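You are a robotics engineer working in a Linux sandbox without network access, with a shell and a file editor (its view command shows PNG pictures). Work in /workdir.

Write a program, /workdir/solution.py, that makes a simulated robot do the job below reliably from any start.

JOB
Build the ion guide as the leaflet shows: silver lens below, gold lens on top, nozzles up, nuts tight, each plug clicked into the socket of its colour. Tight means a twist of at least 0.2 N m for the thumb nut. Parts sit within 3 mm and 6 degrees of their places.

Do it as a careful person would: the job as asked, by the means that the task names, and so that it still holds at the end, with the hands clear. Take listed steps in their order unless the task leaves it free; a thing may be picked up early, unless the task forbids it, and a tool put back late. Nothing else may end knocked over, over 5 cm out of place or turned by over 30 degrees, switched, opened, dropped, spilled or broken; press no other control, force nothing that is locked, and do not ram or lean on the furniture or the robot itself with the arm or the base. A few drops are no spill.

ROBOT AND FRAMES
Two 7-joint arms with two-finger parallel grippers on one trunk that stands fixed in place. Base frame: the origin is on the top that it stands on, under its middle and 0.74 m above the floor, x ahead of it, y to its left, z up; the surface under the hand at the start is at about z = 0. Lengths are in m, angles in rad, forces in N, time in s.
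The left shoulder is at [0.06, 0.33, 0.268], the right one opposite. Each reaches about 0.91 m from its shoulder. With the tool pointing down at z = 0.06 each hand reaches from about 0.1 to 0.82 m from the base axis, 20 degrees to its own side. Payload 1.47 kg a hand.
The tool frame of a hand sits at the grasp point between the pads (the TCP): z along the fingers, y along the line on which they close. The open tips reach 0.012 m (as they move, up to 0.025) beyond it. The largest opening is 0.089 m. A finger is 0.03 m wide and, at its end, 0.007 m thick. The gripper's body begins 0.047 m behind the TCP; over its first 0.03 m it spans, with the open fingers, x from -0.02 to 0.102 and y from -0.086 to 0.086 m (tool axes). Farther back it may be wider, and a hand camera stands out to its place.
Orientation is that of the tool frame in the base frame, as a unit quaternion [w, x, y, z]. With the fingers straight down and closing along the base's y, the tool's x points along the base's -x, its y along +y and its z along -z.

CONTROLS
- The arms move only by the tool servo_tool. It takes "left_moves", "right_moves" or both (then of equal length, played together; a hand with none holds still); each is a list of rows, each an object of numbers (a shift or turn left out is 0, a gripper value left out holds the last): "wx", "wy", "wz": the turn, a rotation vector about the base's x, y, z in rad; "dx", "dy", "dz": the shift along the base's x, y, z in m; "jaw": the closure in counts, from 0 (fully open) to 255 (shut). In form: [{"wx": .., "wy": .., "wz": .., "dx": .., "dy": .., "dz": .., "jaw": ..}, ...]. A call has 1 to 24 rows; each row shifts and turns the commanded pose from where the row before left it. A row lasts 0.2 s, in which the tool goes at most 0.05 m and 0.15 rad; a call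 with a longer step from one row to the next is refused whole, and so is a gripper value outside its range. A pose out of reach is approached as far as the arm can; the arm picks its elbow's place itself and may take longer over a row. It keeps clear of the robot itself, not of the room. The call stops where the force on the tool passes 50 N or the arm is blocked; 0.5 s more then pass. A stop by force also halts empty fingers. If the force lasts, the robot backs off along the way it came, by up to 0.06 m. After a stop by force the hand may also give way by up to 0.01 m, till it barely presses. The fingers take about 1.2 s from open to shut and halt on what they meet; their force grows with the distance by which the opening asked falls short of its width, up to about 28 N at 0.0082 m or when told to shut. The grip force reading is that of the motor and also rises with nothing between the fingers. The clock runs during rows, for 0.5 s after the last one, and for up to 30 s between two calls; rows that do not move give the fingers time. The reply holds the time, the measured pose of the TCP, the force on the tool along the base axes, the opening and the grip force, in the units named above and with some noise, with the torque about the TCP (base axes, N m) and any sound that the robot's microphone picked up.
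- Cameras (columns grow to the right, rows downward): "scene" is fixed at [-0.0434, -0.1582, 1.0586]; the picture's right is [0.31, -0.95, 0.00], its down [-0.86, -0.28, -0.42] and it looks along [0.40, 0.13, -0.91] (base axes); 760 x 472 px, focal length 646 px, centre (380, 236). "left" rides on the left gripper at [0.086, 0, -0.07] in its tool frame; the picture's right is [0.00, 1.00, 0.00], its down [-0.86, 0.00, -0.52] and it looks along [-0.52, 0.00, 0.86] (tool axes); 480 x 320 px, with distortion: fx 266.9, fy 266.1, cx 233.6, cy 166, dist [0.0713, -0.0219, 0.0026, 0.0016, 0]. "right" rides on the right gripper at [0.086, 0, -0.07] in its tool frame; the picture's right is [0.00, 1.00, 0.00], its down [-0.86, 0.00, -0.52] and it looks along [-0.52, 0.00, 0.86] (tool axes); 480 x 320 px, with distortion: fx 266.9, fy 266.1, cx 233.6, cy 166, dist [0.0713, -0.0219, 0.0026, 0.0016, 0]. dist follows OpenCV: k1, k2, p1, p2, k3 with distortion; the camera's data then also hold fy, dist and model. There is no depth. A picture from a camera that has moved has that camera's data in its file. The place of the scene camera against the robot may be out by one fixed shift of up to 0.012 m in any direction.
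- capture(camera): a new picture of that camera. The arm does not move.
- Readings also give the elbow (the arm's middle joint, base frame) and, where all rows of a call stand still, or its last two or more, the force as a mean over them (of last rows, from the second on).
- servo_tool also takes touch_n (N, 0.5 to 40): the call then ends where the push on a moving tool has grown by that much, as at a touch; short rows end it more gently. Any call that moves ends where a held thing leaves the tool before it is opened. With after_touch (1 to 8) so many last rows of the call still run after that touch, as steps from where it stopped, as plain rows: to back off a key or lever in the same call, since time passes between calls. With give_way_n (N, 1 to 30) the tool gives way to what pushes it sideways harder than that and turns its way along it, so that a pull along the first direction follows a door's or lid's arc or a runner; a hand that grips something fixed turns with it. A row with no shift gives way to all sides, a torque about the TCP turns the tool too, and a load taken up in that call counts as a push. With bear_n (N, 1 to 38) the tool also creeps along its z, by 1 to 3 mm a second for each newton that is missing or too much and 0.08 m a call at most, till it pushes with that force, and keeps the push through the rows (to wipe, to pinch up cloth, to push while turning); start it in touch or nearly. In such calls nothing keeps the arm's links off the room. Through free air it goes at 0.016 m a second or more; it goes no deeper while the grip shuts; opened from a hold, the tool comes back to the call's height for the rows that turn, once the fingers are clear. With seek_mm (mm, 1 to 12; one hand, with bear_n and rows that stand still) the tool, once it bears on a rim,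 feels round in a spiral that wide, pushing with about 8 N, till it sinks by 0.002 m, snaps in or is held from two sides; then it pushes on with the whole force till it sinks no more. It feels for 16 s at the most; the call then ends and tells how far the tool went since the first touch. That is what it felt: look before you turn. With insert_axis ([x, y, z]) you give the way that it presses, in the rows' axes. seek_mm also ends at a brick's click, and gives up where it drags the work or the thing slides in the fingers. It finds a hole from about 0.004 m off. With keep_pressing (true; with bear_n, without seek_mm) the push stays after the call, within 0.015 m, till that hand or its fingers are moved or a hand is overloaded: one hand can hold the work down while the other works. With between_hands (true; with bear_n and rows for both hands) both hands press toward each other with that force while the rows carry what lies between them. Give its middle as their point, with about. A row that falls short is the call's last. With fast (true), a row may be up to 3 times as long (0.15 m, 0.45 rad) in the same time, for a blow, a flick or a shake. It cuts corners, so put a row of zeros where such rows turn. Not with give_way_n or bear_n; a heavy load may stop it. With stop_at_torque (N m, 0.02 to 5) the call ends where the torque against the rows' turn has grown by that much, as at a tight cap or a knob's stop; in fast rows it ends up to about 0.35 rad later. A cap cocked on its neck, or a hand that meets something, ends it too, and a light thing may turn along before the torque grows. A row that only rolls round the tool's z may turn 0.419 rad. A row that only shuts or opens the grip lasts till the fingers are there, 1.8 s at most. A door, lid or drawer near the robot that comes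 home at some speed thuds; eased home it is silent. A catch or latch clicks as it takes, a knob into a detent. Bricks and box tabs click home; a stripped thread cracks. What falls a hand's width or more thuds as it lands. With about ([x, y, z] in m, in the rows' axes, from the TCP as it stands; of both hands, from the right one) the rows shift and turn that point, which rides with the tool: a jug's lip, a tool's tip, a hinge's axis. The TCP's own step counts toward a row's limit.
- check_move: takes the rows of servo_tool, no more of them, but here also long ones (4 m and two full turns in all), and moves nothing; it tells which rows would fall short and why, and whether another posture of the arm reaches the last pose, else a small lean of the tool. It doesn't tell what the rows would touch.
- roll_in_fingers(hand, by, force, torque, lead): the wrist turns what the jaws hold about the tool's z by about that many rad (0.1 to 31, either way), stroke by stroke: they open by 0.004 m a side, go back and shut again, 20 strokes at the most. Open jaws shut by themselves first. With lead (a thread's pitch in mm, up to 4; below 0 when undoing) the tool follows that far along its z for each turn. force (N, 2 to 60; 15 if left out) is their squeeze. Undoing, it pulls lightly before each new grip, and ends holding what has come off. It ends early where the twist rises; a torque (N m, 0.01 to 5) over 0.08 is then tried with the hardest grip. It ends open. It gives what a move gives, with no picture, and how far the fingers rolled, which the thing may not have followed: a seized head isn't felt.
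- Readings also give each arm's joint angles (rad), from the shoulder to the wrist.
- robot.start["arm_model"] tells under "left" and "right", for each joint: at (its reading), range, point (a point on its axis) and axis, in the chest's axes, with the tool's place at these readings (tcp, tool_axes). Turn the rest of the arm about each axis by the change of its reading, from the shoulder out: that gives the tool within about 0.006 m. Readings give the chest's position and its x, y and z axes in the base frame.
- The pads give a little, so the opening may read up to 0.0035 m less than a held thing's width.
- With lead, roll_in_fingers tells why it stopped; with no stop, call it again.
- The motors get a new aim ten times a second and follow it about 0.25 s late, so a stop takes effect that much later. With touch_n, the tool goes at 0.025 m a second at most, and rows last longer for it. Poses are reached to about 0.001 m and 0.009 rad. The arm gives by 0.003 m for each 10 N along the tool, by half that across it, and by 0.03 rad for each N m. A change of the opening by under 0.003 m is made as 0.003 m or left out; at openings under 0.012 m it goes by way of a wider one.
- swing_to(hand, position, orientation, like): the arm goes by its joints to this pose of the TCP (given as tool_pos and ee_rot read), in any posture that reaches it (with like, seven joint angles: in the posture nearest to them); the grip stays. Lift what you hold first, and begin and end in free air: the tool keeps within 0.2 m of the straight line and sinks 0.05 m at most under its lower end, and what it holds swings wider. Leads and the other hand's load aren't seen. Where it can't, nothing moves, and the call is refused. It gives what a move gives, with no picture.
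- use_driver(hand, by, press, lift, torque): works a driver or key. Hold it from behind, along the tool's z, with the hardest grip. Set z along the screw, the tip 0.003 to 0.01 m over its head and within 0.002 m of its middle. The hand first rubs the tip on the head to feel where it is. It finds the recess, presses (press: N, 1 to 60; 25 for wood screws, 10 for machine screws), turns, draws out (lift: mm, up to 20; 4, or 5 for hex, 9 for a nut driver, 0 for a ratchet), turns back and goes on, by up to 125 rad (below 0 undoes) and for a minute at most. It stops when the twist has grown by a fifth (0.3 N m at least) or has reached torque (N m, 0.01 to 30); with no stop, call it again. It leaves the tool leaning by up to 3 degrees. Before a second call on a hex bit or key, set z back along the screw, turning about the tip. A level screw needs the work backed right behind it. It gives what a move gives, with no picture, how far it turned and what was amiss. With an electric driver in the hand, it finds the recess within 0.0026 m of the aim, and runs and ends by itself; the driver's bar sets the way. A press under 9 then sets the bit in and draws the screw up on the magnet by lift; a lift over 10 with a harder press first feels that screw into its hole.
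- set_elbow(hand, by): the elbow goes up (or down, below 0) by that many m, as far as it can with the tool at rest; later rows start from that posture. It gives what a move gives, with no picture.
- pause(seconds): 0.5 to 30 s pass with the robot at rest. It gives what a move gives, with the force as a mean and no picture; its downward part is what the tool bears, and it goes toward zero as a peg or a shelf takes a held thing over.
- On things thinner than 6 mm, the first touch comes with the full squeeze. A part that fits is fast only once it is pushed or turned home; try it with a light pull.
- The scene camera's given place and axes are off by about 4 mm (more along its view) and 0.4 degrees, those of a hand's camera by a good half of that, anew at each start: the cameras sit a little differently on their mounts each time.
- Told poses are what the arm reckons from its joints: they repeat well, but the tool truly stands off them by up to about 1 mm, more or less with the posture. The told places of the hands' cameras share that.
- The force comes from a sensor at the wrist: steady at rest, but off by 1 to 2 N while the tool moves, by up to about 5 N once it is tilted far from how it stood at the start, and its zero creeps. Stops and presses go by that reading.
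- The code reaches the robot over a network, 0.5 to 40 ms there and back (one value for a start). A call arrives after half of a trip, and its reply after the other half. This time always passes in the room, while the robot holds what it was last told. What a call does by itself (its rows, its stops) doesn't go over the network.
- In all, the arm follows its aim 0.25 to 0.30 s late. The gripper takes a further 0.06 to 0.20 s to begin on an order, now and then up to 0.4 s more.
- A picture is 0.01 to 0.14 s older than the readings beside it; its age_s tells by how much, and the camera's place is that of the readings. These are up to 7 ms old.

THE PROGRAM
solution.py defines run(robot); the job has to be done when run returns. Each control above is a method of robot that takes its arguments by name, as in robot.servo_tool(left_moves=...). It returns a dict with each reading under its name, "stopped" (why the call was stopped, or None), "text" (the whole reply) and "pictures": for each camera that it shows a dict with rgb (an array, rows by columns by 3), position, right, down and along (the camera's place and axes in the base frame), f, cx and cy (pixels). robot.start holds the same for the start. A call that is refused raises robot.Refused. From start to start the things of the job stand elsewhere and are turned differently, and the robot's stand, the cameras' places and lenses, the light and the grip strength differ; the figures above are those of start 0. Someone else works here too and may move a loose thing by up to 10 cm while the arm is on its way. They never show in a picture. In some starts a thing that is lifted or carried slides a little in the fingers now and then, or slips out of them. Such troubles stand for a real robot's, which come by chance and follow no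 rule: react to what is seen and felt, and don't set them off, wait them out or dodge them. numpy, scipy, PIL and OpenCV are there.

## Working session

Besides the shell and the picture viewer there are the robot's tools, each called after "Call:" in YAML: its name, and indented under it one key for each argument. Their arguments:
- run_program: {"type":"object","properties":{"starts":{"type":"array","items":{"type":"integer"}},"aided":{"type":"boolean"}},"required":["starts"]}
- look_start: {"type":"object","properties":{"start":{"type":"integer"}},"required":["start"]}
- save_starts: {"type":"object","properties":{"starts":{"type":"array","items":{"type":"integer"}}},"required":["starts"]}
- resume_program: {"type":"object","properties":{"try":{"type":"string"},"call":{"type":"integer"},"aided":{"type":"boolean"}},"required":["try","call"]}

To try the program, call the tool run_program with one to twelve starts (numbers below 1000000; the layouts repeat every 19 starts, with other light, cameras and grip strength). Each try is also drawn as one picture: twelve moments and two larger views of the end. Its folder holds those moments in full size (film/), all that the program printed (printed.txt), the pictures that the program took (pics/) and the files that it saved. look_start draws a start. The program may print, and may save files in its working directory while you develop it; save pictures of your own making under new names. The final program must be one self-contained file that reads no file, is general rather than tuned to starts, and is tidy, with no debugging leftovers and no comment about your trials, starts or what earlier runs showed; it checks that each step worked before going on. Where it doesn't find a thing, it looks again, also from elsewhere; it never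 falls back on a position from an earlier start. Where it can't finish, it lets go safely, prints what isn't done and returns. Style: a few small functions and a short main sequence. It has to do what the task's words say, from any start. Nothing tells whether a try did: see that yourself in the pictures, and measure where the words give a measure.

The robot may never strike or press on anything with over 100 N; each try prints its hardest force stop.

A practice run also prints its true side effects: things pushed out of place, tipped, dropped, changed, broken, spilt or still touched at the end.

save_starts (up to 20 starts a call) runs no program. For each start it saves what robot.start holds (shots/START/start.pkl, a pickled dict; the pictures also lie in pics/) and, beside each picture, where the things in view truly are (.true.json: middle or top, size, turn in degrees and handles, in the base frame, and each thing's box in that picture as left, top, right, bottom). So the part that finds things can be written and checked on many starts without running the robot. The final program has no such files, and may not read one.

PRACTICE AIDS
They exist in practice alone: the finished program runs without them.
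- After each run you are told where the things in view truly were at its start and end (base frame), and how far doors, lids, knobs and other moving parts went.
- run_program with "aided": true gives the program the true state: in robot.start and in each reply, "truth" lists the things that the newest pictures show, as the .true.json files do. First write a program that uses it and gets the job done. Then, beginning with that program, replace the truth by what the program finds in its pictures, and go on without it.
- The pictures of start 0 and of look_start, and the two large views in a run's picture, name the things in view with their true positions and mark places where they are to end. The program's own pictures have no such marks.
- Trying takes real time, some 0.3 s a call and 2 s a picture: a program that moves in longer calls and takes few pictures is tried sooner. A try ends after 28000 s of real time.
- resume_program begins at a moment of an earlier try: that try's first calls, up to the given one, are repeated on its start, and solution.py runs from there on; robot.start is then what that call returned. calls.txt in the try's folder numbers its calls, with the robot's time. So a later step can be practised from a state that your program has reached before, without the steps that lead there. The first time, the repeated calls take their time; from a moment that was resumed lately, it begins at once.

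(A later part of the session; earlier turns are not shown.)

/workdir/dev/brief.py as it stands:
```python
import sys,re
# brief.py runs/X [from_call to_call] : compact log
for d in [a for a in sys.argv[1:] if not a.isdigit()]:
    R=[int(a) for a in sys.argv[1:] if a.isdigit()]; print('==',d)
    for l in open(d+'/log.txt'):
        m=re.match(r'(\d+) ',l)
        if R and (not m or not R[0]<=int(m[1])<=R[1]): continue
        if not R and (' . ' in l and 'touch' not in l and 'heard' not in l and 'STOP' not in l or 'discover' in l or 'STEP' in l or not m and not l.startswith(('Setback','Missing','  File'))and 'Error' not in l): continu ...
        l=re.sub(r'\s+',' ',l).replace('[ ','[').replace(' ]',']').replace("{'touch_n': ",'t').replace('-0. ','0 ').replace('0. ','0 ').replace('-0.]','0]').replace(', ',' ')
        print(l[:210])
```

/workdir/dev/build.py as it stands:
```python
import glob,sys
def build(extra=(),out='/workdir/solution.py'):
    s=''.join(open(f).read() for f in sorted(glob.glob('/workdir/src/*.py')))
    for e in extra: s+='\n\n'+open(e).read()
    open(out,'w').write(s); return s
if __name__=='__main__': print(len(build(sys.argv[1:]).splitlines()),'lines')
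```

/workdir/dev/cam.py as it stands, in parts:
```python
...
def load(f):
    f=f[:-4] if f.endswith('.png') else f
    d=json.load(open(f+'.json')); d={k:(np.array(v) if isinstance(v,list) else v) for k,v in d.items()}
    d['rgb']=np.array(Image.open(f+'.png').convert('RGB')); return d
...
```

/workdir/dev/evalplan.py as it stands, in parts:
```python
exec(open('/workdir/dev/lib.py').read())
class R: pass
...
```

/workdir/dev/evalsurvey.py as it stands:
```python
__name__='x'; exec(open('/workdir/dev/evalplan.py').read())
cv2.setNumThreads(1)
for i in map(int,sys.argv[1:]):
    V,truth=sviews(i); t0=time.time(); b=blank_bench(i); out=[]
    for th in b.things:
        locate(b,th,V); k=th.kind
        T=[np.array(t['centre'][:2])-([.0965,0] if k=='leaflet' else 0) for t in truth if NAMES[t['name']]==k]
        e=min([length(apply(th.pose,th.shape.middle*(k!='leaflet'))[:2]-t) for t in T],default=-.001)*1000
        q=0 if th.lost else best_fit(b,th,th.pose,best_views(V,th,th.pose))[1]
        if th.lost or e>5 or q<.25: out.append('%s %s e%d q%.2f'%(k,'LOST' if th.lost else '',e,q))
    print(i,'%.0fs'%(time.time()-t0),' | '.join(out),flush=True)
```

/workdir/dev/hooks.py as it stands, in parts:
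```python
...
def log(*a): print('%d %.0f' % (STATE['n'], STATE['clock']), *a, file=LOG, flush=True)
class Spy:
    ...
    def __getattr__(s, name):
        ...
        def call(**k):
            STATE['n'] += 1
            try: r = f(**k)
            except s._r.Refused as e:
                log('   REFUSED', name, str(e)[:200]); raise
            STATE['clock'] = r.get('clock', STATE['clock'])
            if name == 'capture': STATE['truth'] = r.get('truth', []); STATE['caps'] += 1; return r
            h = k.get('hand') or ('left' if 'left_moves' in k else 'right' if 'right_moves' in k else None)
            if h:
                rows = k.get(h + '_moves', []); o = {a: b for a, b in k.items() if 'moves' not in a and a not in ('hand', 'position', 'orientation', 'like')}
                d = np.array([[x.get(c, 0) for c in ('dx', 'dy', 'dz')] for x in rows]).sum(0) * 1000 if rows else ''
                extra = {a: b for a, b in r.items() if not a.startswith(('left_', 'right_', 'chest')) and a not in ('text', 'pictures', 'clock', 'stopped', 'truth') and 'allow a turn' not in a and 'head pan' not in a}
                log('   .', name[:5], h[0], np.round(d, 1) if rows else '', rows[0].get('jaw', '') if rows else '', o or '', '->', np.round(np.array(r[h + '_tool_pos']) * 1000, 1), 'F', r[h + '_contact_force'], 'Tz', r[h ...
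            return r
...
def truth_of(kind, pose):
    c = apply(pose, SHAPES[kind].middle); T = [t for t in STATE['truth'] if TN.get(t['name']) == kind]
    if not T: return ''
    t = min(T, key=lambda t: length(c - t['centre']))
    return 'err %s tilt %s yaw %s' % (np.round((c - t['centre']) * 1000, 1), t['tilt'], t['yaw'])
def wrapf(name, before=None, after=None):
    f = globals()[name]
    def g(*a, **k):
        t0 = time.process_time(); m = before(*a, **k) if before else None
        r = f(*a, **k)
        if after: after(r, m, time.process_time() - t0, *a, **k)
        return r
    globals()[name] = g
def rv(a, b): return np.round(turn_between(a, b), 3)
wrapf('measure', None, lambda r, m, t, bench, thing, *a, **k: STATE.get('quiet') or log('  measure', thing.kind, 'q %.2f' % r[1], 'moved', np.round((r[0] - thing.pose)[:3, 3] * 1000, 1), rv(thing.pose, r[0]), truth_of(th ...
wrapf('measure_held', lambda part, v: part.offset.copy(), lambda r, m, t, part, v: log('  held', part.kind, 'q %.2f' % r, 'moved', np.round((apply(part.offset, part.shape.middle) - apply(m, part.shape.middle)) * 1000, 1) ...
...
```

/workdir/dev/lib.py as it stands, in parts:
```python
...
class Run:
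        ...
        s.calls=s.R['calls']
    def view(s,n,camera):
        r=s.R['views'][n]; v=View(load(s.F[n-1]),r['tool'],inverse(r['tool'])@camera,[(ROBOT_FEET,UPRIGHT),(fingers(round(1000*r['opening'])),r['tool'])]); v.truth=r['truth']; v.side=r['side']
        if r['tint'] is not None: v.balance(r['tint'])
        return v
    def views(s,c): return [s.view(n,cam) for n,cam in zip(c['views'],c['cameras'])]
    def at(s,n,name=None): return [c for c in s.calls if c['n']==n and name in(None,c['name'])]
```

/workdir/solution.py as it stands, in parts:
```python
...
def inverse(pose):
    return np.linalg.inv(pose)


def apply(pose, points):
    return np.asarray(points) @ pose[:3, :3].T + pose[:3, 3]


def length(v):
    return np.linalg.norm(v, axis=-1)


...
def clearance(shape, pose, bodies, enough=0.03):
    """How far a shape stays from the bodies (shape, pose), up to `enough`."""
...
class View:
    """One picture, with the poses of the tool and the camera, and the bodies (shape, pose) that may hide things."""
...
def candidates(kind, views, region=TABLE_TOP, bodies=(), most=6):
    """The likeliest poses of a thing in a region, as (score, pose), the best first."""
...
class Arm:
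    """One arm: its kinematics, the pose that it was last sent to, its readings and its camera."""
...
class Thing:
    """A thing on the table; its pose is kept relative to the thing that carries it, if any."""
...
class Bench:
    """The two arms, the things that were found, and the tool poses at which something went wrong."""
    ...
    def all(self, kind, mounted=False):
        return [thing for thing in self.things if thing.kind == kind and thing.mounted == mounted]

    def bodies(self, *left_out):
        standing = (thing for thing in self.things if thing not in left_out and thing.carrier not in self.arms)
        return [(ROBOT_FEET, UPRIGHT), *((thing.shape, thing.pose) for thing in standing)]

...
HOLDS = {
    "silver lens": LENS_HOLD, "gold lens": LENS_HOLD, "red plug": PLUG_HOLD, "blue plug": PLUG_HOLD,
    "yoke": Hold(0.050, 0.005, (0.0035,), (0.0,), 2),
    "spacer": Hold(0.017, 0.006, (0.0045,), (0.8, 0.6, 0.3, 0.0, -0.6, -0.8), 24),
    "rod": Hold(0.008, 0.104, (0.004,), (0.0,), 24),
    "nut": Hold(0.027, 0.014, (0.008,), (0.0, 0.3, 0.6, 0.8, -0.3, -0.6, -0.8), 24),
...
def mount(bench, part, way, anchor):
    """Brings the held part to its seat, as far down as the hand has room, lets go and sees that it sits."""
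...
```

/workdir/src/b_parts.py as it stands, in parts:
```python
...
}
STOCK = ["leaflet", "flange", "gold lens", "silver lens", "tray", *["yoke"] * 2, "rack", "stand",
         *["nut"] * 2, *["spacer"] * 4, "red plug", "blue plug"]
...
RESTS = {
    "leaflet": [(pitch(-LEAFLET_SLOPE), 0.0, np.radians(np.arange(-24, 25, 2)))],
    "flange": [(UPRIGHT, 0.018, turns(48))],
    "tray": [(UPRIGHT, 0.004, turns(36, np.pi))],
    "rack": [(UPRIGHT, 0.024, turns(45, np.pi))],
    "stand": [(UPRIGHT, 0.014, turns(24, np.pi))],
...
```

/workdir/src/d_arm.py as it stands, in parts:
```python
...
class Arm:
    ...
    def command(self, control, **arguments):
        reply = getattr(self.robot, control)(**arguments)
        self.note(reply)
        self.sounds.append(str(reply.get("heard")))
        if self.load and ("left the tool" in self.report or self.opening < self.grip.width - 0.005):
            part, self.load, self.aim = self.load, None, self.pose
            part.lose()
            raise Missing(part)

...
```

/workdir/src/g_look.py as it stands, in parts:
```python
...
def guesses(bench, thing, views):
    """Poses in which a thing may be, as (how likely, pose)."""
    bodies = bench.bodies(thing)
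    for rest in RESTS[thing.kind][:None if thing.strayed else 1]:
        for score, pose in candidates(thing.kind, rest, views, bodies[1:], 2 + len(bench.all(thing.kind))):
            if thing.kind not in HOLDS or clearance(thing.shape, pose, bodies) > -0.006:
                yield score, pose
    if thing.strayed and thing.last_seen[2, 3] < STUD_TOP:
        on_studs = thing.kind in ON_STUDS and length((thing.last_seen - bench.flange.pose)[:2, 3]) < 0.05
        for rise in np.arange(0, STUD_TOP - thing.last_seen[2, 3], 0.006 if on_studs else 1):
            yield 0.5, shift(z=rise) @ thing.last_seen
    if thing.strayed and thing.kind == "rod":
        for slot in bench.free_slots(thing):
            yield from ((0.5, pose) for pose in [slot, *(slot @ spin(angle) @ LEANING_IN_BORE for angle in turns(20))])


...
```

```bash
cd /workdir && python - <<'E'
def sub(path, a, b, count=1):
    s=open(path).read(); assert a in s, (path,a); open(path,'w').write(s.replace(a,b,count))
sub('src/b_parts.py','''"gold lens", "silver lens", "tray", *["yoke"] * 2, "rack"''','''"gold lens", *["yoke"] * 2, "silver lens", "tray", "rack"''')
sub('src/g_look.py','''    bodies = bench.bodies(thing)
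    for rest in RESTS[thing.kind][:None if thing.strayed else 1]:
        for score, pose in candidates(thing.kind, rest, views, bodies[1:], 2 + len(bench.all(thing.kind))):
            if thing.kind not in HOLDS or clearance(thing.shape, pose, bodies) > -0.006:
                yield score, pose
''','''    bodies = bench.bodies(thing)
    for rest in RESTS[thing.kind][:None if thing.strayed else 1]:
        for score, pose in candidates(thing.kind, rest, views, bodies[1:], 3 + len(bench.all(thing.kind))):
            taken = any(length((pose - place)[:2, 3]) < 0.012 for _, place in bodies)
            if thing.kind not in HOLDS or not taken and clearance(thing.shape, pose, bodies) > -0.006:
                yield score, pose
''')
H='dev/hooks.py'
s=open(H).read()
a=s.index("wrapf('measure', None")
s=s[:a]+'''wrapf('measure', None, lambda r, m, t, bench, thing, guess, *a, **k: STATE.get('quiet') or log('  measure', thing.kind, 'q %.2f' % r[1], 'moved', np.round((r[0] - guess)[:3, 3] * 1000, 1), rv(guess, r[0]), truth_of(thing.kind, r[0]), ))
wrapf('measure_held', lambda part, v: part.offset.copy(), lambda r, m, t, part, v: log('  held', part.kind, 'q %.2f' % r, 'moved', np.round((apply(part.offset, part.shape.middle) - apply(m, part.shape.middle)) * 1000, 1), rv(m, part.offset), truth_of(part.kind, part.pose), ))
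def located(r, m, t, bench, thing, views):
    STATE.update(quiet=0)
    if thing.lost or thing.strayed or not np.allclose(m, thing.pose) and m[2, 3] > -1: log(' LOCATE', thing.kind, '%.1fs' % t, np.round(apply(thing.pose, thing.shape.middle), 3), 'axis', np.round(thing.pose[:3, 2], 2), truth_of(thing.kind, thing.pose))
wrapf('locate', lambda bench, thing, views: (STATE.update(quiet=1), thing.pose)[1], located)
def desc(w): return '%s c%.1f tilt %.2f at %s J%s' % (w.arm.side, w.cost, np.arctan2(w.tool[2, 0], -w.tool[2, 2]), np.round(w.tool[:3, 3], 3), np.round(w.joints, 1))
wrapf('reach_round', lambda bench, part, way: log('PICK', part.kind, desc(way)))
for nm in ('set_down', 'mount'): wrapf(nm, lambda bench, way, *a, nm=nm: log(nm.upper(), way.arm.load.kind, desc(way)))
def flatten(bench):
    objs = [*bench.arms, *bench.things]; ix = lambda o: None if o is None else [o is x for x in objs].index(True)
    return dict(arms=[{k: v for k, v in vars(a).items() if k not in ('robot', 'load', 'grip')} for a in bench.arms],
                things=[(t.kind, t.offset, ix(t.carrier), t.mounted, t.last_seen) for t in bench.things], n=STATE['n'])
def unflatten(d, robot):
    bench = Bench.__new__(Bench); bench.arms = []; bench.dead_ends = []; bench.last_way = None
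    for v in d['arms']:
        a = Arm.__new__(Arm); vars(a).update(v); a.robot = robot; a.load = a.grip = None; bench.arms.append(a)
    bench.things = [Thing(k, o) for k, o, *_ in d['things']]; objs = [*bench.arms, *bench.things]
    for t, (k, o, c, m, l) in zip(bench.things, d['things']): t.carrier = None if c is None else objs[c]; t.mounted = m; t.last_seen = l
    bench.flange, bench.rack = bench.all('flange')[0], bench.all('rack')[0]
    return bench
def begin(bench, task, *a):
    STATE['step'] = STATE.get('step', -2) + 1
    log('STEP', STATE['step'], task.__name__, a[0] if a and isinstance(a[0], str) else ''); pickle.dump(dict(flatten(bench), step=STATE['step']), open('state_%02d_%04d.pkl' % (max(STATE['step'], 0), STATE['n']), 'wb'))
wrapf('persist', begin)
wrapf('calibrate', lambda b, arm: arm.mount.copy(), lambda r, m, t, b, arm: log('CAL', arm.side, np.round((inverse(m) @ arm.mount)[:3, 3] * 1000, 1), rv(m, arm.mount), truth_of('flange', b.flange.pose)))
REC = {'views': {}, 'calls': []}
_look = Arm.look
def look(self):
    v = _look(self); v.n = STATE['caps']
    REC['views'][v.n] = dict(call=STATE['n'], side=self.side, tool=v.tool, mount=self.mount, opening=self.opening, tint=self.tint, truth=STATE['truth'])
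    return v
Arm.look = look
def rec(name, thing, pose, views, bench=None, **k):
    REC['calls'].append(dict(name=name, n=STATE['n'], kind=thing.kind, pose=pose, offset=thing.offset.copy(), views=[v.n for v in views], last_seen=thing.last_seen,
        things=bench and [(t.kind, t.pose if t.carrier not in bench.arms else None, t.offset, t is thing, t.mounted) for t in bench.things], **k))
wrapf('measure', lambda bench, thing, guess, views, *a, **k: STATE.get('quiet') or rec('measure', thing, guess, views, bench, args=a))
wrapf('measure_held', lambda part, views: rec('held', part, part.pose, views))
wrapf('locate', lambda bench, thing, views: thing.strayed and thing.lost and rec('locate', thing, thing.pose, views, bench))
wrapf('recover', lambda b, e: log('RECOVER', repr(e)))
real_run = run
def run(robot):
    try: real_run(Spy(robot))
    except Exception as e:
        log(traceback.format_exc()); print('FAILED', repr(e)[:100])
    log('END'); pickle.dump(REC, open('rec.pkl', 'wb'))
'''
s=s.replace("            if name == 'capture':","            if name == 'check_move':\n                if 'fall short' in r['text']: log('   CHECK', r['text'][:200])\n                return r\n            if name == 'roll_in_fingers': log('   ROLL', re.sub(r'\\s+', ' ', r['text'])[:300], r['stopped'])\n            if name == 'capture':")
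open(H,'w').write(s)
sub('dev/lib.py','''    def view(s,n,camera):
        r=s.R['views'][n]; v=View(load(s.F[n-1]),r['tool'],inverse(r['tool'])@camera,''','''    def view(s,n):
        r=s.R['views'][n]; v=View(load(s.F[n-1]),r['tool'],r['mount'],''')
sub('dev/lib.py',"[s.view(n,cam) for n,cam in zip(c['views'],c['cameras'])]","[s.view(n) for n in c['views']]")
E
python dev/build.py dev/hooks.py && python -c "exec(open('solution.py').read())"; rm -f log.txt; export OMP_NUM_THREADS=1; python dev/evalsurvey.py 11
```

```text
1461 lines
11 19s 
```

Call:
run_program:
  starts: [0,1,3,4,5,8]
  aided: true

```text
start 0: the program ran to its end; ended at 987 s after 726 calls; force stops 0; side effects: none; picture: runs/018_start0/film.png
truly, at the start (base frame, m): guide flange middle [0.32, 0.009, 0.089], turned 99.0 degrees; entrance lens middle [0.345, 0.221, 0.021], turned -97.0 degrees; exit lens middle [0.424, 0.211, 0.021], turned -97.0 degrees; rod yoke middle [0.178, 0.043, 0.005], turned -91.0 degrees; rod yoke middle [0.182, -0.19, 0.005], turned -122.0 degrees; lens spacer middle [0.242, 0.39, 0.006], turned 128.0 degrees; lens spacer middle [0.042, 0.202, 0.006], turned -164.0 degrees; lens spacer middle [0.135, 0.21, 0.006], turned 52.0 degrees; pole rod middle [0.38, -0.113, 0.057], turned -84.0 degrees; pole rod middle [0.385, -0.159, 0.057], turned -84.0 degrees; pole rod middle [0.39, -0.204, 0.057], turned -84.0 degrees; pole rod middle [0.395, -0.25, 0.057], turned -84.0 degrees; thumb nut middle [0.375, -0.337, 0.01], turned -83.0 degrees; thumb nut middle [0.334, -0.458, 0.01], turned -26.0 degrees; red shorting plug middle [0.316, -0.391, 0.007], turned 26.0 degrees; blue shorting plug middle [0.292, -0.155, 0.007], turned 144.0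 degrees
truly, at the end (base frame, m): guide flange middle [0.32, 0.009, 0.089], turned 99.0 degrees; entrance lens middle [0.319, 0.009, 0.024], turned -81.0 degrees; exit lens middle [0.424, 0.211, 0.021], turned -97.0 degrees; rod yoke middle [0.32, 0.009, 0.039], turned -81.0 degrees; rod yoke middle [0.32, 0.009, 0.139], turned -81.0 degrees; lens spacer middle [0.14, 0.394, 0.006], turned 72.0 degrees; lens spacer middle [0.327, -0.035, 0.028], turned 146.0 degrees; lens spacer middle [0.327, -0.035, 0.15], turned -48.0 degrees; pole rod middle [0.333, 0.0, 0.089], turned -96.0 degrees; pole rod middle [0.311, -0.003, 0.089], turned -7.0 degrees; pole rod middle [0.329, 0.021, 0.089], turned -96.0 degrees; pole rod middle [0.308, 0.018, 0.089], turned -37.0 degrees; thumb nut middle [0.375, -0.337, 0.01], turned -83.0 degrees; thumb nut middle [0.334, -0.458, 0.01], turned -26.0 degrees; red shorting plug middle [0.371, -0.009, 0.036], turned 24.0 degrees; blue shorting plug middle [0.363, 0.042, 0.036], turned -25.0 degrees
Not finished: the left arm can't get down there. Not mounted: gold lens, nut, nut, spacer. The nuts are not both tight.

start 1: the program ran to its end; ended at 2417 s after 1787 calls; force stops 0; side effects: none; picture: runs/018_start1/film.png
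truly, at the start (base frame, m): guide flange middle [0.283, -0.01, 0.089], turned -96.0 degrees; entrance lens middle [0.33, 0.185, 0.021], turned -90.0 degrees; exit lens middle [0.41, 0.185, 0.021], turned -90.0 degrees; rod yoke middle [0.2, 0.292, 0.005], turned 176.0 degrees; rod yoke middle [0.127, -0.215, 0.005], turned -9.0 degrees; lens spacer middle [0.252, 0.213, 0.006], turned 104.0 degrees; lens spacer middle [0.123, -0.027, 0.006], turned -173.0 degrees; lens spacer middle [0.184, 0.447, 0.006], turned 77.0 degrees; lens spacer middle [0.385, 0.006, 0.006], turned 53.0 degrees; pole rod middle [0.433, -0.142, 0.057], turned -102.0 degrees; pole rod middle [0.423, -0.187, 0.057], turned -102.0 degrees; pole rod middle [0.413, -0.232, 0.057], turned -102.0 degrees; pole rod middle [0.403, -0.277, 0.057], turned -102.0 degrees; thumb nut middle [0.445, -0.393, 0.01], turned 66.0 degrees; thumb nut middle [0.25, -0.172, 0.01], turned -115.0 degrees; blue shorting plug middle [0.229, -0.258, 0.007], turned -33.0 degrees
truly, at the end (base frame, m): guide flange middle [0.283, -0.01, 0.089], turned -96.0 degrees; entrance lens middle [0.283, -0.01, 0.024], turned 84.0 degrees; exit lens middle [0.282, -0.009, 0.163], turned -96.0 degrees; rod yoke middle [0.283, -0.01, 0.039], turned 84.0 degrees; rod yoke middle [0.283, -0.01, 0.141], turned -96.0 degrees; lens spacer middle [0.278, -0.054, 0.156], turned -95.0 degrees; lens spacer middle [0.278, -0.054, 0.028], turned 163.0 degrees; pole rod middle [0.292, -0.022, 0.089], turned -66.0 degrees; pole rod middle [0.271, -0.019, 0.089], turned -36.0 degrees; pole rod middle [0.295, -0.001, 0.089], turned -132.0 degrees; pole rod middle [0.273, 0.001, 0.089], turned -51.0 degrees; thumb nut middle [0.278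, -0.054, 0.176], turned -119.0 degrees; thumb nut middle [0.287, 0.035, 0.168], turned -152.0 degrees; red shorting plug middle [0.237, 0.021, 0.036], turned 128.0 degrees; blue shorting plug middle [0.232, -0.031, 0.036], turned -36.0 degrees; plug stand middle [0.295, -0.315, 0.007], turned -90.0 degrees
Not finished: the nut is not where it should be. Not mounted: nothing. The nuts are not both tight.

start 3: the program ran to its end; ended at 1468 s after 1036 calls; force stops 0; side effects: none; picture: runs/018_start3/film.png
truly, at the start (base frame, m): guide flange middle [0.306, 0.029, 0.089], turned -87.0 degrees; entrance lens middle [0.328, 0.204, 0.021], turned -87.0 degrees; exit lens middle [0.408, 0.208, 0.021], turned -87.0 degrees; rod yoke middle [0.529, 0.273, 0.005], turned 12.0 degrees; rod yoke middle [0.094, -0.066, 0.005], turned -84.0 degrees; lens spacer middle [0.079, 0.221, 0.006], turned -81.0 degrees; lens spacer middle [0.237, 0.354, 0.006], turned 67.0 degrees; lens spacer middle [0.21, 0.151, 0.006], turned 170.0 degrees; lens spacer middle [0.204, 0.249, 0.006], turned -14.0 degrees; pole rod middle [0.407, -0.174, 0.057], turned -104.0 degrees; pole rod middle [0.396, -0.219, 0.057], turned -104.0 degrees; pole rod middle [0.384, -0.264, 0.057], turned -104.0 degrees; pole rod middle [0.373, -0.308, 0.057], turned -104.0 degrees; thumb nut middle [0.335, -0.092, 0.01], turned -124.0 degrees; thumb nut middle [0.304, -0.408, 0.01], turned -66.0 degrees; red shorting plug middle [0.204, -0.051, 0.007], turned 119.0 degrees
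truly, at the end (base frame, m): guide flange middle [0.303, 0.027, 0.089], turned -91.0 degrees; entrance lens middle [0.303, 0.028, 0.024], turned 89.0 degrees; exit lens middle [0.303, 0.028, 0.163], turned -91.0 degrees; rod yoke middle [0.303, 0.027, 0.039], turned -91.0 degrees; rod yoke middle [0.303, 0.027, 0.14], turned -91.0 degrees; lens spacer middle [0.302, -0.018, 0.028], turned 18.0 degrees; lens spacer middle [0.302, -0.017, 0.155], turned 82.0 degrees; pole rod middle [0.293, 0.038, 0.089], turned -46.0 degrees; pole rod middle [0.314, 0.038, 0.089], turned -30.0 degrees; pole rod middle [0.292, 0.017, 0.089], turned -122.0 degrees; pole rod middle [0.313, 0.016, 0.089], turned -60.0 degrees; thumb nut middle [0.304, 0.072, 0.168], turned -44.0 degrees; thumb nut middle [0.302, -0.018, 0.175], turned -80.0 degrees; red shorting plug middle [0.255, 0.054, 0.036], turned 148.0 degrees; blue shorting plug middle [0.254, 0.002, 0.036], turned 164.0 degrees; plug stand middle [0.295, -0.315, 0.007], turned -90.0 degrees

start 4: the program ran to its end; ended at 1330 s after 1143 calls; force stops 1, the hardest at 50 N; side effects: ig rod3 is still touched; picture: runs/018_start4/film.png
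truly, at the start (base frame, m): guide flange middle [0.318, -0.112, 0.089], turned -107.0 degrees; entrance lens middle [0.345, 0.128, 0.021], turned -104.0 degrees; exit lens middle [0.422, 0.108, 0.021], turned -104.0 degrees; rod yoke middle [0.115, -0.087, 0.005], turned -174.0 degrees; lens spacer middle [0.21, 0.151, 0.006], turned -45.0 degrees; lens spacer middle [0.263, 0.144, 0.006], turned 72.0 degrees; lens spacer middle [0.116, 0.027, 0.006], turned 131.0 degrees; lens spacer middle [0.258, 0.3, 0.006], turned 165.0 degrees; pole rod middle [0.403, -0.306, 0.057], turned -102.0 degrees; pole rod middle [0.393, -0.351, 0.057], turned -102.0 degrees; pole rod middle [0.384, -0.396, 0.057], turned -102.0 degrees; pole rod middle [0.374, -0.441, 0.057], turned -102.0 degrees; thumb nut middle [0.239, -0.409, 0.01], turned -32.0 degrees; thumb nut middle [0.003, -0.255, 0.01], turned -98.0 degrees; red shorting plug middle [0.244, -0.315, 0.007], turned -25.0 degrees; blue shorting plug middle [0.506, -0.405, 0.007], turned 161.0 degrees
truly, at the end (base frame, m): guide flange middle [0.318, -0.112, 0.089], turned -107.0 degrees; entrance lens middle [0.318, -0.112, 0.024], turned 73.0 degrees; exit lens middle [0.422, 0.108, 0.021], turned -104.0 degrees; rod yoke middle [0.318, -0.112, 0.047], turned -107.0 degrees; rod yoke middle [0.318, -0.112, 0.057], turned 73.0 degrees; lens spacer middle [0.305, -0.155, 0.028], turned -40.0 degrees; lens spacer middle [0.258, 0.3, 0.006], turned 165.0 degrees; pole rod middle [0.403, -0.306, 0.057], turned -104.0 degrees; pole rod middle [0.392, -0.351, 0.057], turned -104.0 degrees; pole rod middle [0.381, -0.396, 0.057], turned -104.0 degrees; pole rod middle [0.28, -0.549, 0.26], turned -120.0 degrees; thumb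 nut middle [0.239, -0.409, 0.01], turned -32.0 degrees; thumb nut middle [0.003, -0.255, 0.01], turned -98.0 degrees; red shorting plug middle [0.28, -0.073, 0.036], turned 133.0 degrees; blue shorting plug middle [0.265, -0.123, 0.036], turned 73.0 degrees; plug stand middle [0.295, -0.415, 0.007], turned -90.0 degrees
Not finished: the rod does not go in. Not mounted: gold lens, yoke, nut, nut, spacer, spacer, rod, rod, rod, rod. The nuts are not both tight.

start 5: the program ran to its end; ended at 902 s after 678 calls; force stops 0; side effects: none; picture: runs/018_start5/film.png
truly, at the start (base frame, m): guide flange middle [0.341, -0.126, 0.089], turned 78.0 degrees; entrance lens middle [0.249, 0.14, 0.021], turned -96.0 degrees; exit lens middle [0.328, 0.131, 0.021], turned -96.0 degrees; rod yoke middle [0.026, 0.127, 0.005], turned 108.0 degrees; rod yoke middle [0.121, -0.085, 0.005], turned 59.0 degrees; lens spacer middle [0.216, 0.238, 0.006], turned -171.0 degrees; lens spacer middle [0.24, 0.005, 0.006], turned 99.0 degrees; lens spacer middle [0.408, 0.196, 0.006], turned 22.0 degrees; lens spacer middle [0.117, 0.262, 0.006], turned -150.0 degrees; pole rod middle [0.375, -0.247, 0.057], turned -91.0 degrees; pole rod middle [0.374, -0.293, 0.057], turned -91.0 degrees; pole rod middle [0.373, -0.339, 0.057], turned -91.0 degrees; pole rod middle [0.372, -0.385, 0.057], turned -91.0 degrees; thumb nut middle [0.388, -0.545, 0.01], turned -74.0 degrees; thumb nut middle [0.074, -0.237, 0.01], turned 87.0 degrees; red shorting plug middle [0.344, -0.447, 0.007], turned -84.0 degrees
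truly, at the end (base frame, m): guide flange middle [0.341, -0.126, 0.089], turned 78.0 degrees; entrance lens middle [0.341, -0.126, 0.024], turned -102.0 degrees; exit lens middle [0.328, 0.131, 0.021], turned -96.0 degrees; rod yoke middle [0.341, -0.126, 0.139], turned -102.0 degrees; rod yoke middle [0.341, -0.126, 0.039], turned -102.0 degrees; lens spacer middle [0.331, -0.169, 0.028], turned -163.0 degrees; lens spacer middle [0.332, -0.17, 0.15], turned 156.0 degrees; lens spacer middle [0.117, 0.262, 0.006], turned -150.0 degrees; pole rod middle [0.333, -0.113, 0.089], turned -42.0 degrees; pole rod middle [0.354, -0.118, 0.089], turned -27.0 degrees; pole rod middle [0.329, -0.134, 0.089], turned -102.0 degrees; pole rod middle [0.35, -0.139, 0.089], turned -42.0 degrees; thumb nut middle [0.388, -0.545, 0.01], turned -74.0 degrees; thumb nut middle [0.074, -0.237, 0.01], turned 87.0 degrees; red shorting plug middle [0.383, -0.161, 0.036], turned 60.0 degrees; blue shorting plug middle [0.394, -0.111, 0.036], turned 77.0 degrees
Not finished: the left arm can't get down there. Not mounted: gold lens, nut, nut, spacer. The nuts are not both tight.

start 8: the program ran to its end; ended at 551 s after 484 calls; force stops 0; side effects: ig plug blue is still touched; picture: runs/018_start8/film.png
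truly, at the start (base frame, m): guide flange middle [0.338, 0.071, 0.089], turned -14.0 degrees; entrance lens middle [0.325, 0.272, 0.021], turned -109.0 degrees; exit lens middle [0.401, 0.247, 0.021], turned -109.0 degrees; rod yoke middle [0.095, 0.142, 0.005], turned -177.0 degrees; lens spacer middle [0.177, 0.318, 0.006], turned -96.0 degrees; lens spacer middle [0.209, 0.109, 0.006], turned -100.0 degrees; lens spacer middle [0.28, 0.452, 0.006], turned 132.0 degrees; lens spacer middle [0.226, 0.373, 0.006], turned -83.0 degrees; pole rod middle [0.362, -0.08, 0.057], turned -75.0 degrees; pole rod middle [0.375, -0.125, 0.057], turned -75.0 degrees; pole rod middle [0.387, -0.169, 0.057], turned -75.0 degrees; pole rod middle [0.399, -0.213, 0.057], turned -75.0 degrees; thumb nut middle [0.262, -0.089, 0.01], turned 179.0 degrees; thumb nut middle [0.208, -0.382, 0.01], turned -110.0 degrees; red shorting plug middle [0.184, -0.019, 0.007], turned 119.0 degrees; blue shorting plug middle [0.223, 0.033, 0.007], turned 35.0 degrees
truly, at the end (base frame, m): guide flange middle [0.337, 0.071, 0.089], turned -16.0 degrees; entrance lens middle [0.325, 0.272, 0.021], turned -109.0 degrees; exit lens middle [0.401, 0.247, 0.021], turned -109.0 degrees; rod yoke middle [0.095, 0.142, 0.005], turned -177.0 degrees; rod yoke middle [0.099, -0.036, 0.005], turned 82.0 degrees; lens spacer middle [0.177, 0.318, 0.006], turned -96.0 degrees; lens spacer middle [0.209, 0.109, 0.006], turned -100.0 degrees; lens spacer middle [0.28, 0.452, 0.006], turned 132.0 degrees; lens spacer middle [0.226, 0.373, 0.006], turned -83.0 degrees; pole rod middle [0.362, -0.08, 0.057], turned -75.0 degrees; pole rod middle [0.375, -0.125, 0.057], turned -75.0 degrees; pole rod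 middle [0.387, -0.169, 0.057], turned -75.0 degrees; pole rod middle [0.399, -0.213, 0.057], turned -75.0 degrees; thumb nut middle [0.262, -0.089, 0.01], turned 179.0 degrees; thumb nut middle [0.208, -0.382, 0.01], turned -110.0 degrees; red shorting plug middle [0.298, 0.032, 0.036], turned -136.0 degrees
Not finished: there is no place for the blue plug. Not mounted: gold lens, yoke, yoke, silver lens, nut, nut, spacer, spacer, spacer, spacer, blue plug, rod, rod, rod, rod. The nuts are not both tight.
```

```bash
cd /workdir; cat > dev/ev.py <<'E'
import sys,re,itertools
# ev.py runs/X... : one line per step with the setbacks
for d in sys.argv[1:]:
    print('==',d); steps=[]
    for l in open(d+'/log.txt'):
        w=l.split()
        if ' STEP ' in l: steps.append([' '.join(w[3:4]+w[5:] or w[3:])+'@'+w[0]])
        elif 'RECOVER' in l: steps[-1].append(re.sub(r"the |is not where it should be|[\"']|Setback|hand |arm ",'',l.split('RECOVER')[1].strip()).replace(' )',')'))
        elif 'left the tool' in l: steps[-1].append('SLIP@'+w[0])
        elif 'SET_DOWN' in l: steps[-1].append('down')
        elif 'Error' in l: steps[-1].append(l.strip()[:80])
        elif 'STOP' in l and 'touch' not in l: steps[-1].append('STOP@'+w[0]+l.split('STOP')[1][:30].strip())
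    for s in steps:
        if len(s)>1: print(' ',' '.join(k+('x%d'%n if n>1 else '') for k,n in ((k,len(list(g))) for k,g in itertools.groupby(s)))[:420])
E
python dev/ev.py runs/018_start*
```

```text
== runs/018_start0
  0 red plug@105 down Blocked(right found no way) down
  1 blue plug@172 down (blue plug does not go in) down Blocked(right cant get down there) down
  4 spacer@381 Blocked(left cant get down there)x7
  10 yoke@585 Blocked(left cant get down there) Blocked(left found no way) down
  11 spacer@638 Blocked(left cant get down there)x7 Blocked(right found no way) Blocked(right cant get down there) Blocked(right found no way)x2
  12 spacer@694 Blocked(left cant get down there)x8 (no spacer can be reached) Blocked(left cant get down there)x6
== runs/018_start1
  0 red plug@105 Blocked(left cant get down there) Blocked(right cant get down there) down Blocked(right cant get down there)x2
  1 blue plug@160 Blocked(left found no way) Blocked(left cant get down there)x2 Missing(blue plug) down (blue plug does not go in) down
  5 yoke@464 Blocked(right cant get down there) down
  10 yoke@635 Blocked(left cant get down there)x3 down
  15 nut@810 (nut does not sit in fingers as it should) down Missing(nut)
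  17@947 Missing(nut)x5 (nut lies otherwise than it seemed) Missing(nut)x9
== runs/018_start3
  1 blue plug@168 (blue plug does not go in) down Blocked(left cant get down there) down Blocked(left found no way) down (blue plug does not go in) down (blue plug does not go in) down
  3 spacer@511 Blocked(right cant get down there)
  4 spacer@545 Blocked(right cant get down there)x2 Blocked(right found no way)
  13 gold lens@831 SLIP@842 Missing(gold lens)
  14 nut@924 Blocked(left did not get through)x2
== runs/018_start4
  0 red plug@105 down Blocked(left cant get down there) down
  1 blue plug@172 down (blue plug does not go in) down
  3 spacer@347 SLIP@375 Missing(spacer)
  5 yoke@487 Missing(yoke) down
  6 rod@613 Blocked(right did not get through)x3 STOP@666the force on the tool passed Blocked(right did not get through)x8 downx6
== runs/018_start5
  0 red plug@105 down
  1 blue plug@182 down Missing(blue plug)
  5 yoke@407 Blocked(left found no way)
  10 yoke@561 Blocked(right found no way)
  11 spacer@594 Blocked(left cant get down there) Blocked(right cant get down there)x2 Blocked(left cant get down there)x2 Blocked(right cant get down there)
  12 spacer@640 Blocked(left cant get down there) Blocked(right cant get down there)x2 Blocked(left cant get down there)x2 Blocked(right cant get down there)x3 Blocked(left cant get down there)x2 (no spacer can be reached) Blocked(left cant get down there) Blocked(right cant get down there)x2 Blocked(left cant get down there)
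== runs/018_start8
  1 blue plug@165 (blue plug does not go in) down STOP@266the arm was blocked {'the lef Blocked(left did not get through) Blocked(left cant get down there) down Missing(blue plug) (blue plug does not go in)
```

```bash
cd /workdir && grep -n "STEP 16" runs/018_start3/log.txt; python dev/brief.py runs/018_start3 985 1040 | grep -v -E "swing|ROLL" | cut -c1-250; grep "roll_" runs/018_start3/log.txt | cut -c100-420;  grep ROLL runs/018_start3/log.txt | tail -1
```

```text
846:1003 1173 STEP 16 tighten 
== runs/018_start3
985 1157 held nut q 0.82 moved [-0.9 0.3 0.5] [0 0.012 0.] err [-1.5 0 -0.3] tilt 1 yaw 1.0 
985 1157 measure flange q 0.83 moved [0.5 0.1 -0.2] [-0.001 -0.005 -0.017] err [0.4 0.2 -0.8] tilt 0 yaw -91.0 
986 1158 . servo r [-27.8 28.8 0.2] -> [303.3 -18. 223.3] F [0.0 0.5 -0.8] Tz -0.01 w 0.0265 
987 1159 . servo r [-1. 1. -10.9] -> [302.5 -16.6 212.3] F [0.5 0.6 -0.7] Tz -0.02 w 0.0265 
989 1160 held nut q 0.78 moved [0 0.1 0.1] [0 0.002 0.] err [-0.8 -0.1 -0.6] tilt 1 yaw 1.0 
990 1161 . servo r [0 0.1 0.1] -> [302.4 -16.5 212.6] F [0.4 0.5 -0.6] Tz -0.02 w 0.0265 
991 1163 . servo r [0 0 -10.] t6} -> [302.5 -16.3 207.4] F [-0.3 -0.4 0.0] Tz -0.01 w 0.0265 STOP touch {'stopped in row 6 (right hand)': "the force on the tool changed by as much as was asked; the commanded po
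992 1163 . servo r [0 0 6.] -> [302.5 -16.6 213.6] F [0.3 0.4 -0.7] Tz -0.01 w 0.0265 
993 1164 . servo r [-0.7 -0.7 -0.4] -> [301.2 -17.4 213.6] F [0.2 0.4 -1.0] Tz -0.01 w 0.0265 
995 1165 held nut q 0.79 moved [-0.1 0 0.] [0 0.004 0.] err [-0.9 -1.1 -0.7] tilt 1 yaw 1.0 
996 1166 . servo r [0.1 0.1 0.] -> [301.3 -17.4 213.5] F [0.1 0.4 -0.7] Tz -0.02 w 0.0265 
997 1168 . servo r [0 0 -10.] t6} -> [301.6 -17.3 202.8] F [0.2 0.4 -0.7] Tz -0.02 w 0.0265 
998 1169 . servo r [0 0 -6.8] t10} -> [301.3 -17.3 196.] F [-0.6 0.0 0.2] Tz 0.01 w 0.0265 
999 1170 . servo r [0 0 0] 156 -> [301.3 -17.3 195.9] F [0.4 0.4 -0.6] Tz -0.01 w 0.0351 
1000 1171 . servo r [0 0 97.7] -> [301.2 -17.3 293.2] F [0.1 0.5 -1.0] Tz -0.02 w 0.0351 
1001 1172 . servo r [44.3 40.9 -14.] -> [345.7 23.8 279.5] F [0.1 0.4 -0.9] Tz -0.02 w 0.0351 
1003 1173 measure flange q 0.98 moved [0.3 0.2 0.] [0.001 0.001 -0.001] err [0.8 1.4 -0.7] tilt 0 yaw -91.0 
1003 1173 measure nut q 0.89 moved [-0.1 0 -1.5] [0.002 -0.003 0] err [0 1.1 0.6] tilt 0 yaw 0.0 
1003 1173 STEP 16 tighten 
1003 1173 PICK nut left c0.7 tilt -0.00 at [0.305 0.073 0.198] J[0.8 -0.4 0 2.3 0 1.3 0] 
1007 1179 . servo l [0 0 0] 137 -> [305.2 73. 294.2] F [0.7 0.2 0.0] Tz -0.02 w 0.0416 
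1008 1180 . servo l [0 0 -45.8] -> [305.2 73.4 247.9] F [1.1 0.0 -0.2] Tz -0.01 w 0.0416 
1010 1181 measure nut q 0.78 moved [-1.5 -0.9 -0.1] [0 0 0] err [-0.2 0 1.4] tilt 0 yaw -100.0 
1011 1182 . servo l [-1.5 -0.9 -25.1] -> [303.7 72. 222.5] F [0.7 0.1 -0.2] Tz -0.01 w 0.0416 
1012 1184 . servo l [0 0 -25.] t7} -> [303.6 71.8 197.8] F [1.3 -0.3 0.1] Tz 0.0 w 0.0416 
1013 1249 . roll_ l {'by': 20 'lead': 1.0 'torque': 0.35} -> [303.4 72.4 194.9] F [1.3 0.1 0.3] Tz 0.0 w 0.0408 {'fingers rolled': 18.361 'strokes': 7} 
1014 1310 . roll_ l {'by': 20 'lead': 1.0 'torque': 0.35} -> [303.3 72.3 191.9] F [1.1 -0.3 0.0] Tz -0.01 w 0.0405 {'fingers rolled': 15.882 'strokes': 6} 
1015 1371 . roll_ l {'by': 20 'lead': 1.0 'torque': 0.35} -> [302.2 73. 189.1] F [1.2 0.0 0.0] Tz 0.0 w 0.04 {'fingers rolled': 12.566 'strokes': 6} 
1016 1407 . roll_ l {'by': 20 'lead': 1.0 'torque': 0.35} -> [303.3 71.8 187.4] F [1.0 -0.1 0.2] Tz -0.01 w 0.0392 the twist at the wrist rose to the torque asked for {'fingers rolled': 3.543 'strokes': 4} 
1017 1408 . servo l [0 0 106.6] -> [303.4 72.4 293.5] F [1.2 -0.3 -0.1] Tz -0.01 w 0.0392 
1018 1410 . servo l [27.4 -53.3 -14.] -> [330.6 18.3 279.6] F [1.0 0.5 -0.6] Tz 0.0 w 0.0392 
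1020 1410 measure flange q 0.92 moved [-0.8 -1.2 0.4] [-0.001 0.001 0.014] err [0.1 0.3 -0.3] tilt 0 yaw -91.0 
1020 1410 measure nut q 0.46 moved [0.2 0.1 2.3] [-0.002 -0.001 0] err [-1.2 -1.8 1.2] tilt 0 yaw -45.0 
1020 1410 STEP 17 tighten 
1020 1410 PICK nut right c0.7 tilt 0.00 at [0.302 -0.018 0.198] J[0.9 -0.3 0 2.1 0 1.3 -0.1] 
1024 1417 . servo r [0 0 0] 137 -> [302.3 -18. 294.] F [0.2 0.8 -0.6] Tz 0.01 w 0.0413 
1025 1418 . servo r [0 0 -45.6] -> [302.5 -18.3 248.1] F [0.5 0.6 -0.5] Tz 0.01 w 0.0413 
1027 1419 measure nut q 0.80 moved [0.7 2.3 -0.1] [0 0 0] err [0.9 1.5 1.5] tilt 3 yaw 0.0 
1028 1419 . servo r [0.7 2.3 -25.1] -> [303.2 -15.9 223.2] F [-0.1 0.8 -1.2] Tz 0.02 w 0.0413 
1029 1421 . servo r [0 0 -25.] t7} -> [303.2 -16. 198.7] F [0.0 0.7 -0.6] Tz 0.01 w 0.0413 
1030 1461 . roll_ r {'by': 20 'lead': 1.0 'torque': 0.35} -> [301.7 -16.5 195.5] F [0.1 0.3 -0.7] Tz 0.01 w 0.04 the twist at the wrist rose to the torque asked for {'fingers rolled': 4.555 'strokes': 5} 
1031 1462 . servo r [0 0 98.5] -> [301.4 -16.9 294.3] F [-0.1 0.3 -0.9] Tz -0.01 w 0.04 
1032 1464 . servo r [47.9 -36.7 -14.] -> [349.5 -53.1 279.8] F [-0.4 0.7 -0.9] Tz 0.0 w 0.04 
1034 1465 measure flange q 0.95 moved [0.4 0.2 0] [0.001 0.001 0.006] err [0.5 0.5 -0.3] tilt 0 yaw -91.0 
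1034 1465 measure nut q 0.36 moved [-0.4 -0.5 1.8] [0.002 -0.003 0] err [1.1 2. 1.4] tilt 0 yaw -80.0 
1036 1468 END 
, 0.3] Tz 0.0 w 0.0408  {'fingers rolled': 18.361, 'strokes': 7}
3, 0.0] Tz -0.01 w 0.0405  {'fingers rolled': 15.882, 'strokes': 6}
, 0.0] Tz 0.0 w 0.04  {'fingers rolled': 12.566, 'strokes': 6}
1, 0.2] Tz -0.01 w 0.0392 the twist at the wrist rose to the torque asked for {'fingers rolled': 3.543, 'strokes': 4}
, -0.7] Tz 0.01 w 0.04 the twist at the wrist rose to the torque asked for {'fingers rolled': 4.555, 'strokes': 5}
1030 1461    ROLL clock: 1461.2 left_tool_pos: [0.2725, 0.5421, 0.3298] left_ee_rot: [-0.001, 0.924, 0.382, 0.0] left_contact_force: [1.0, 0.0, 0.5] left_mean force: [1.08, 0.07, 0.31] left_ft_torque: [-0.02, 0.13, 0.0] left_opening: 0.0392 left_finger_force: 0.2 left_joint angles: [-0.761, -0.611, -0.016, 2.293, -0. the twist at the wrist rose to the torque asked for
```

```bash
cd /workdir && cat runs/018_start*/log.txt | grep CHECK | sed -E 's/^[0-9]+ [0-9]+ +CHECK (left|right) hand would fall short: //; s/short by [0-9.]+ m and [0-9.]+ rad//' | sort | uniq -c | sort -rn | cut -c1-200 | head -20; grep -B1 -E "CHECK" runs/018_start0/log.txt | grep -v -e "--" | sed -n 5,14p | cut -c1-200; grep -E "PICK spacer" runs/018_start0/log.txt | cut -c1-120 | sed -n 2,10p
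```

```text
     37 row 1, 2, 3 (row 1: the arm would meet the robot's body; ; another posture of the arm reaches the last pose)
     27 row 1, 2, 3, 4 (row 1: the arm would meet the other arm; ; another posture of the arm reaches the last pose)
      1 row 3 (row 3: the arm would meet the robot's body; ; another posture of the arm reaches the last pose)
      1 row 2, 3 (row 2: the arm would meet the robot's body; ; another posture of the arm reaches the last pose)
      1 row 1, 4 (row 1: the arm would meet the other arm; ; another posture of the arm reaches the last pose)
      1 row 1, 2, 3, 4 (row 1: the arm would meet the robot's body; ; another posture of the arm reaches the last pose)
      1 row 1, 2 (row 1: the arm would meet the robot's body; ; another posture of the arm reaches the last pose)
385 512    . swing l    -> [208.3 464.2 285.7] F [0.0, -0.2, 0.1] Tz 0.02 w 0.0584  
386 512    CHECK left hand would fall short: row 1, 2, 3 (row 1: the arm would meet the robot's body; short by 0.028 m and 0.0 rad; another posture of the arm reaches the last pose)
387 520    . swing l    -> [216.2 455.6 285.8] F [0.2, -0.2, 0.1] Tz -0.02 w 0.0584  
388 520    CHECK left hand would fall short: row 1, 2, 3 (row 1: the arm would meet the robot's body; short by 0.013 m and 0.0 rad; another posture of the arm reaches the last pose)
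389 526    . swing l    -> [224.8 443.6 285.6] F [0.4, -0.2, -0.5] Tz 0.01 w 0.0584  
390 526    CHECK left hand would fall short: row 1, 2, 3 (row 1: the arm would meet the robot's body; short by 0.031 m and 0.0 rad; another posture of the arm reaches the last pose)
391 532    . swing l    -> [219.1 451.7 285.8] F [0.2, -0.2, -0.1] Tz -0.02 w 0.0584  
392 532    CHECK left hand would fall short: row 1, 2, 3 (row 1: the arm would meet the robot's body; short by 0.026 m and 0.0 rad; another posture of the arm reaches the last pose)
393 536    . swing l    -> [214.7 457.5 286.4] F [0.0, -0.2, 0.0] Tz 0.01 w 0.0584  
394 536    CHECK left hand would fall short: row 1, 2, 3 (row 1: the arm would meet the robot's body; short by 0.03 m and 0.0 rad; another posture of the arm reaches the last pose)
381 496 PICK spacer left c2.0 tilt -0.60 at [0.142 0.395 0.03 ] J[-0.6 -0.4 -0.   2.3 -0.   1.9 -0. ]
384 504 PICK spacer left c3.9 tilt 0.80 at [0.138 0.4   0.029] J[-0.7 -0.6 -0.5  2.4  0.3  1.8 -2.3]
386 512 PICK spacer left c2.4 tilt -0.60 at [0.141 0.396 0.03 ] J[-0.9 -0.5  0.   2.3  0.1  1.9  0.2]
388 520 PICK spacer left c4.1 tilt 0.80 at [0.147 0.39  0.029] J[-1.3 -0.9  0.9  2.4 -0.1  1.7  2. ]
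390 526 PICK spacer left c2.5 tilt -0.60 at [0.143 0.393 0.03 ] J[-0.4 -0.5 -0.   2.3 -0.2  1.9 -0.3]
392 532 PICK spacer left c2.9 tilt -0.60 at [0.14  0.396 0.03 ] J[-1.1 -0.6  0.   2.4  0.3  1.8  0.5]
394 536 PICK spacer left c4.1 tilt -0.60 at [0.143 0.392 0.03 ] J[ 0.6 -0.7 -0.5  2.4 -0.5  2.  -0.3]
396 541 PICK spacer right c0.8 tilt 0.80 at [0.141 0.206 0.029] J[ 1.4  0.1 -0.4  2.   0.9  1.3 -1.9]
638 817 PICK spacer left c3.9 tilt 0.80 at [0.138 0.4   0.029] J[-0.7 -0.6 -0.5  2.4  0.3  1.8 -2.3]
```

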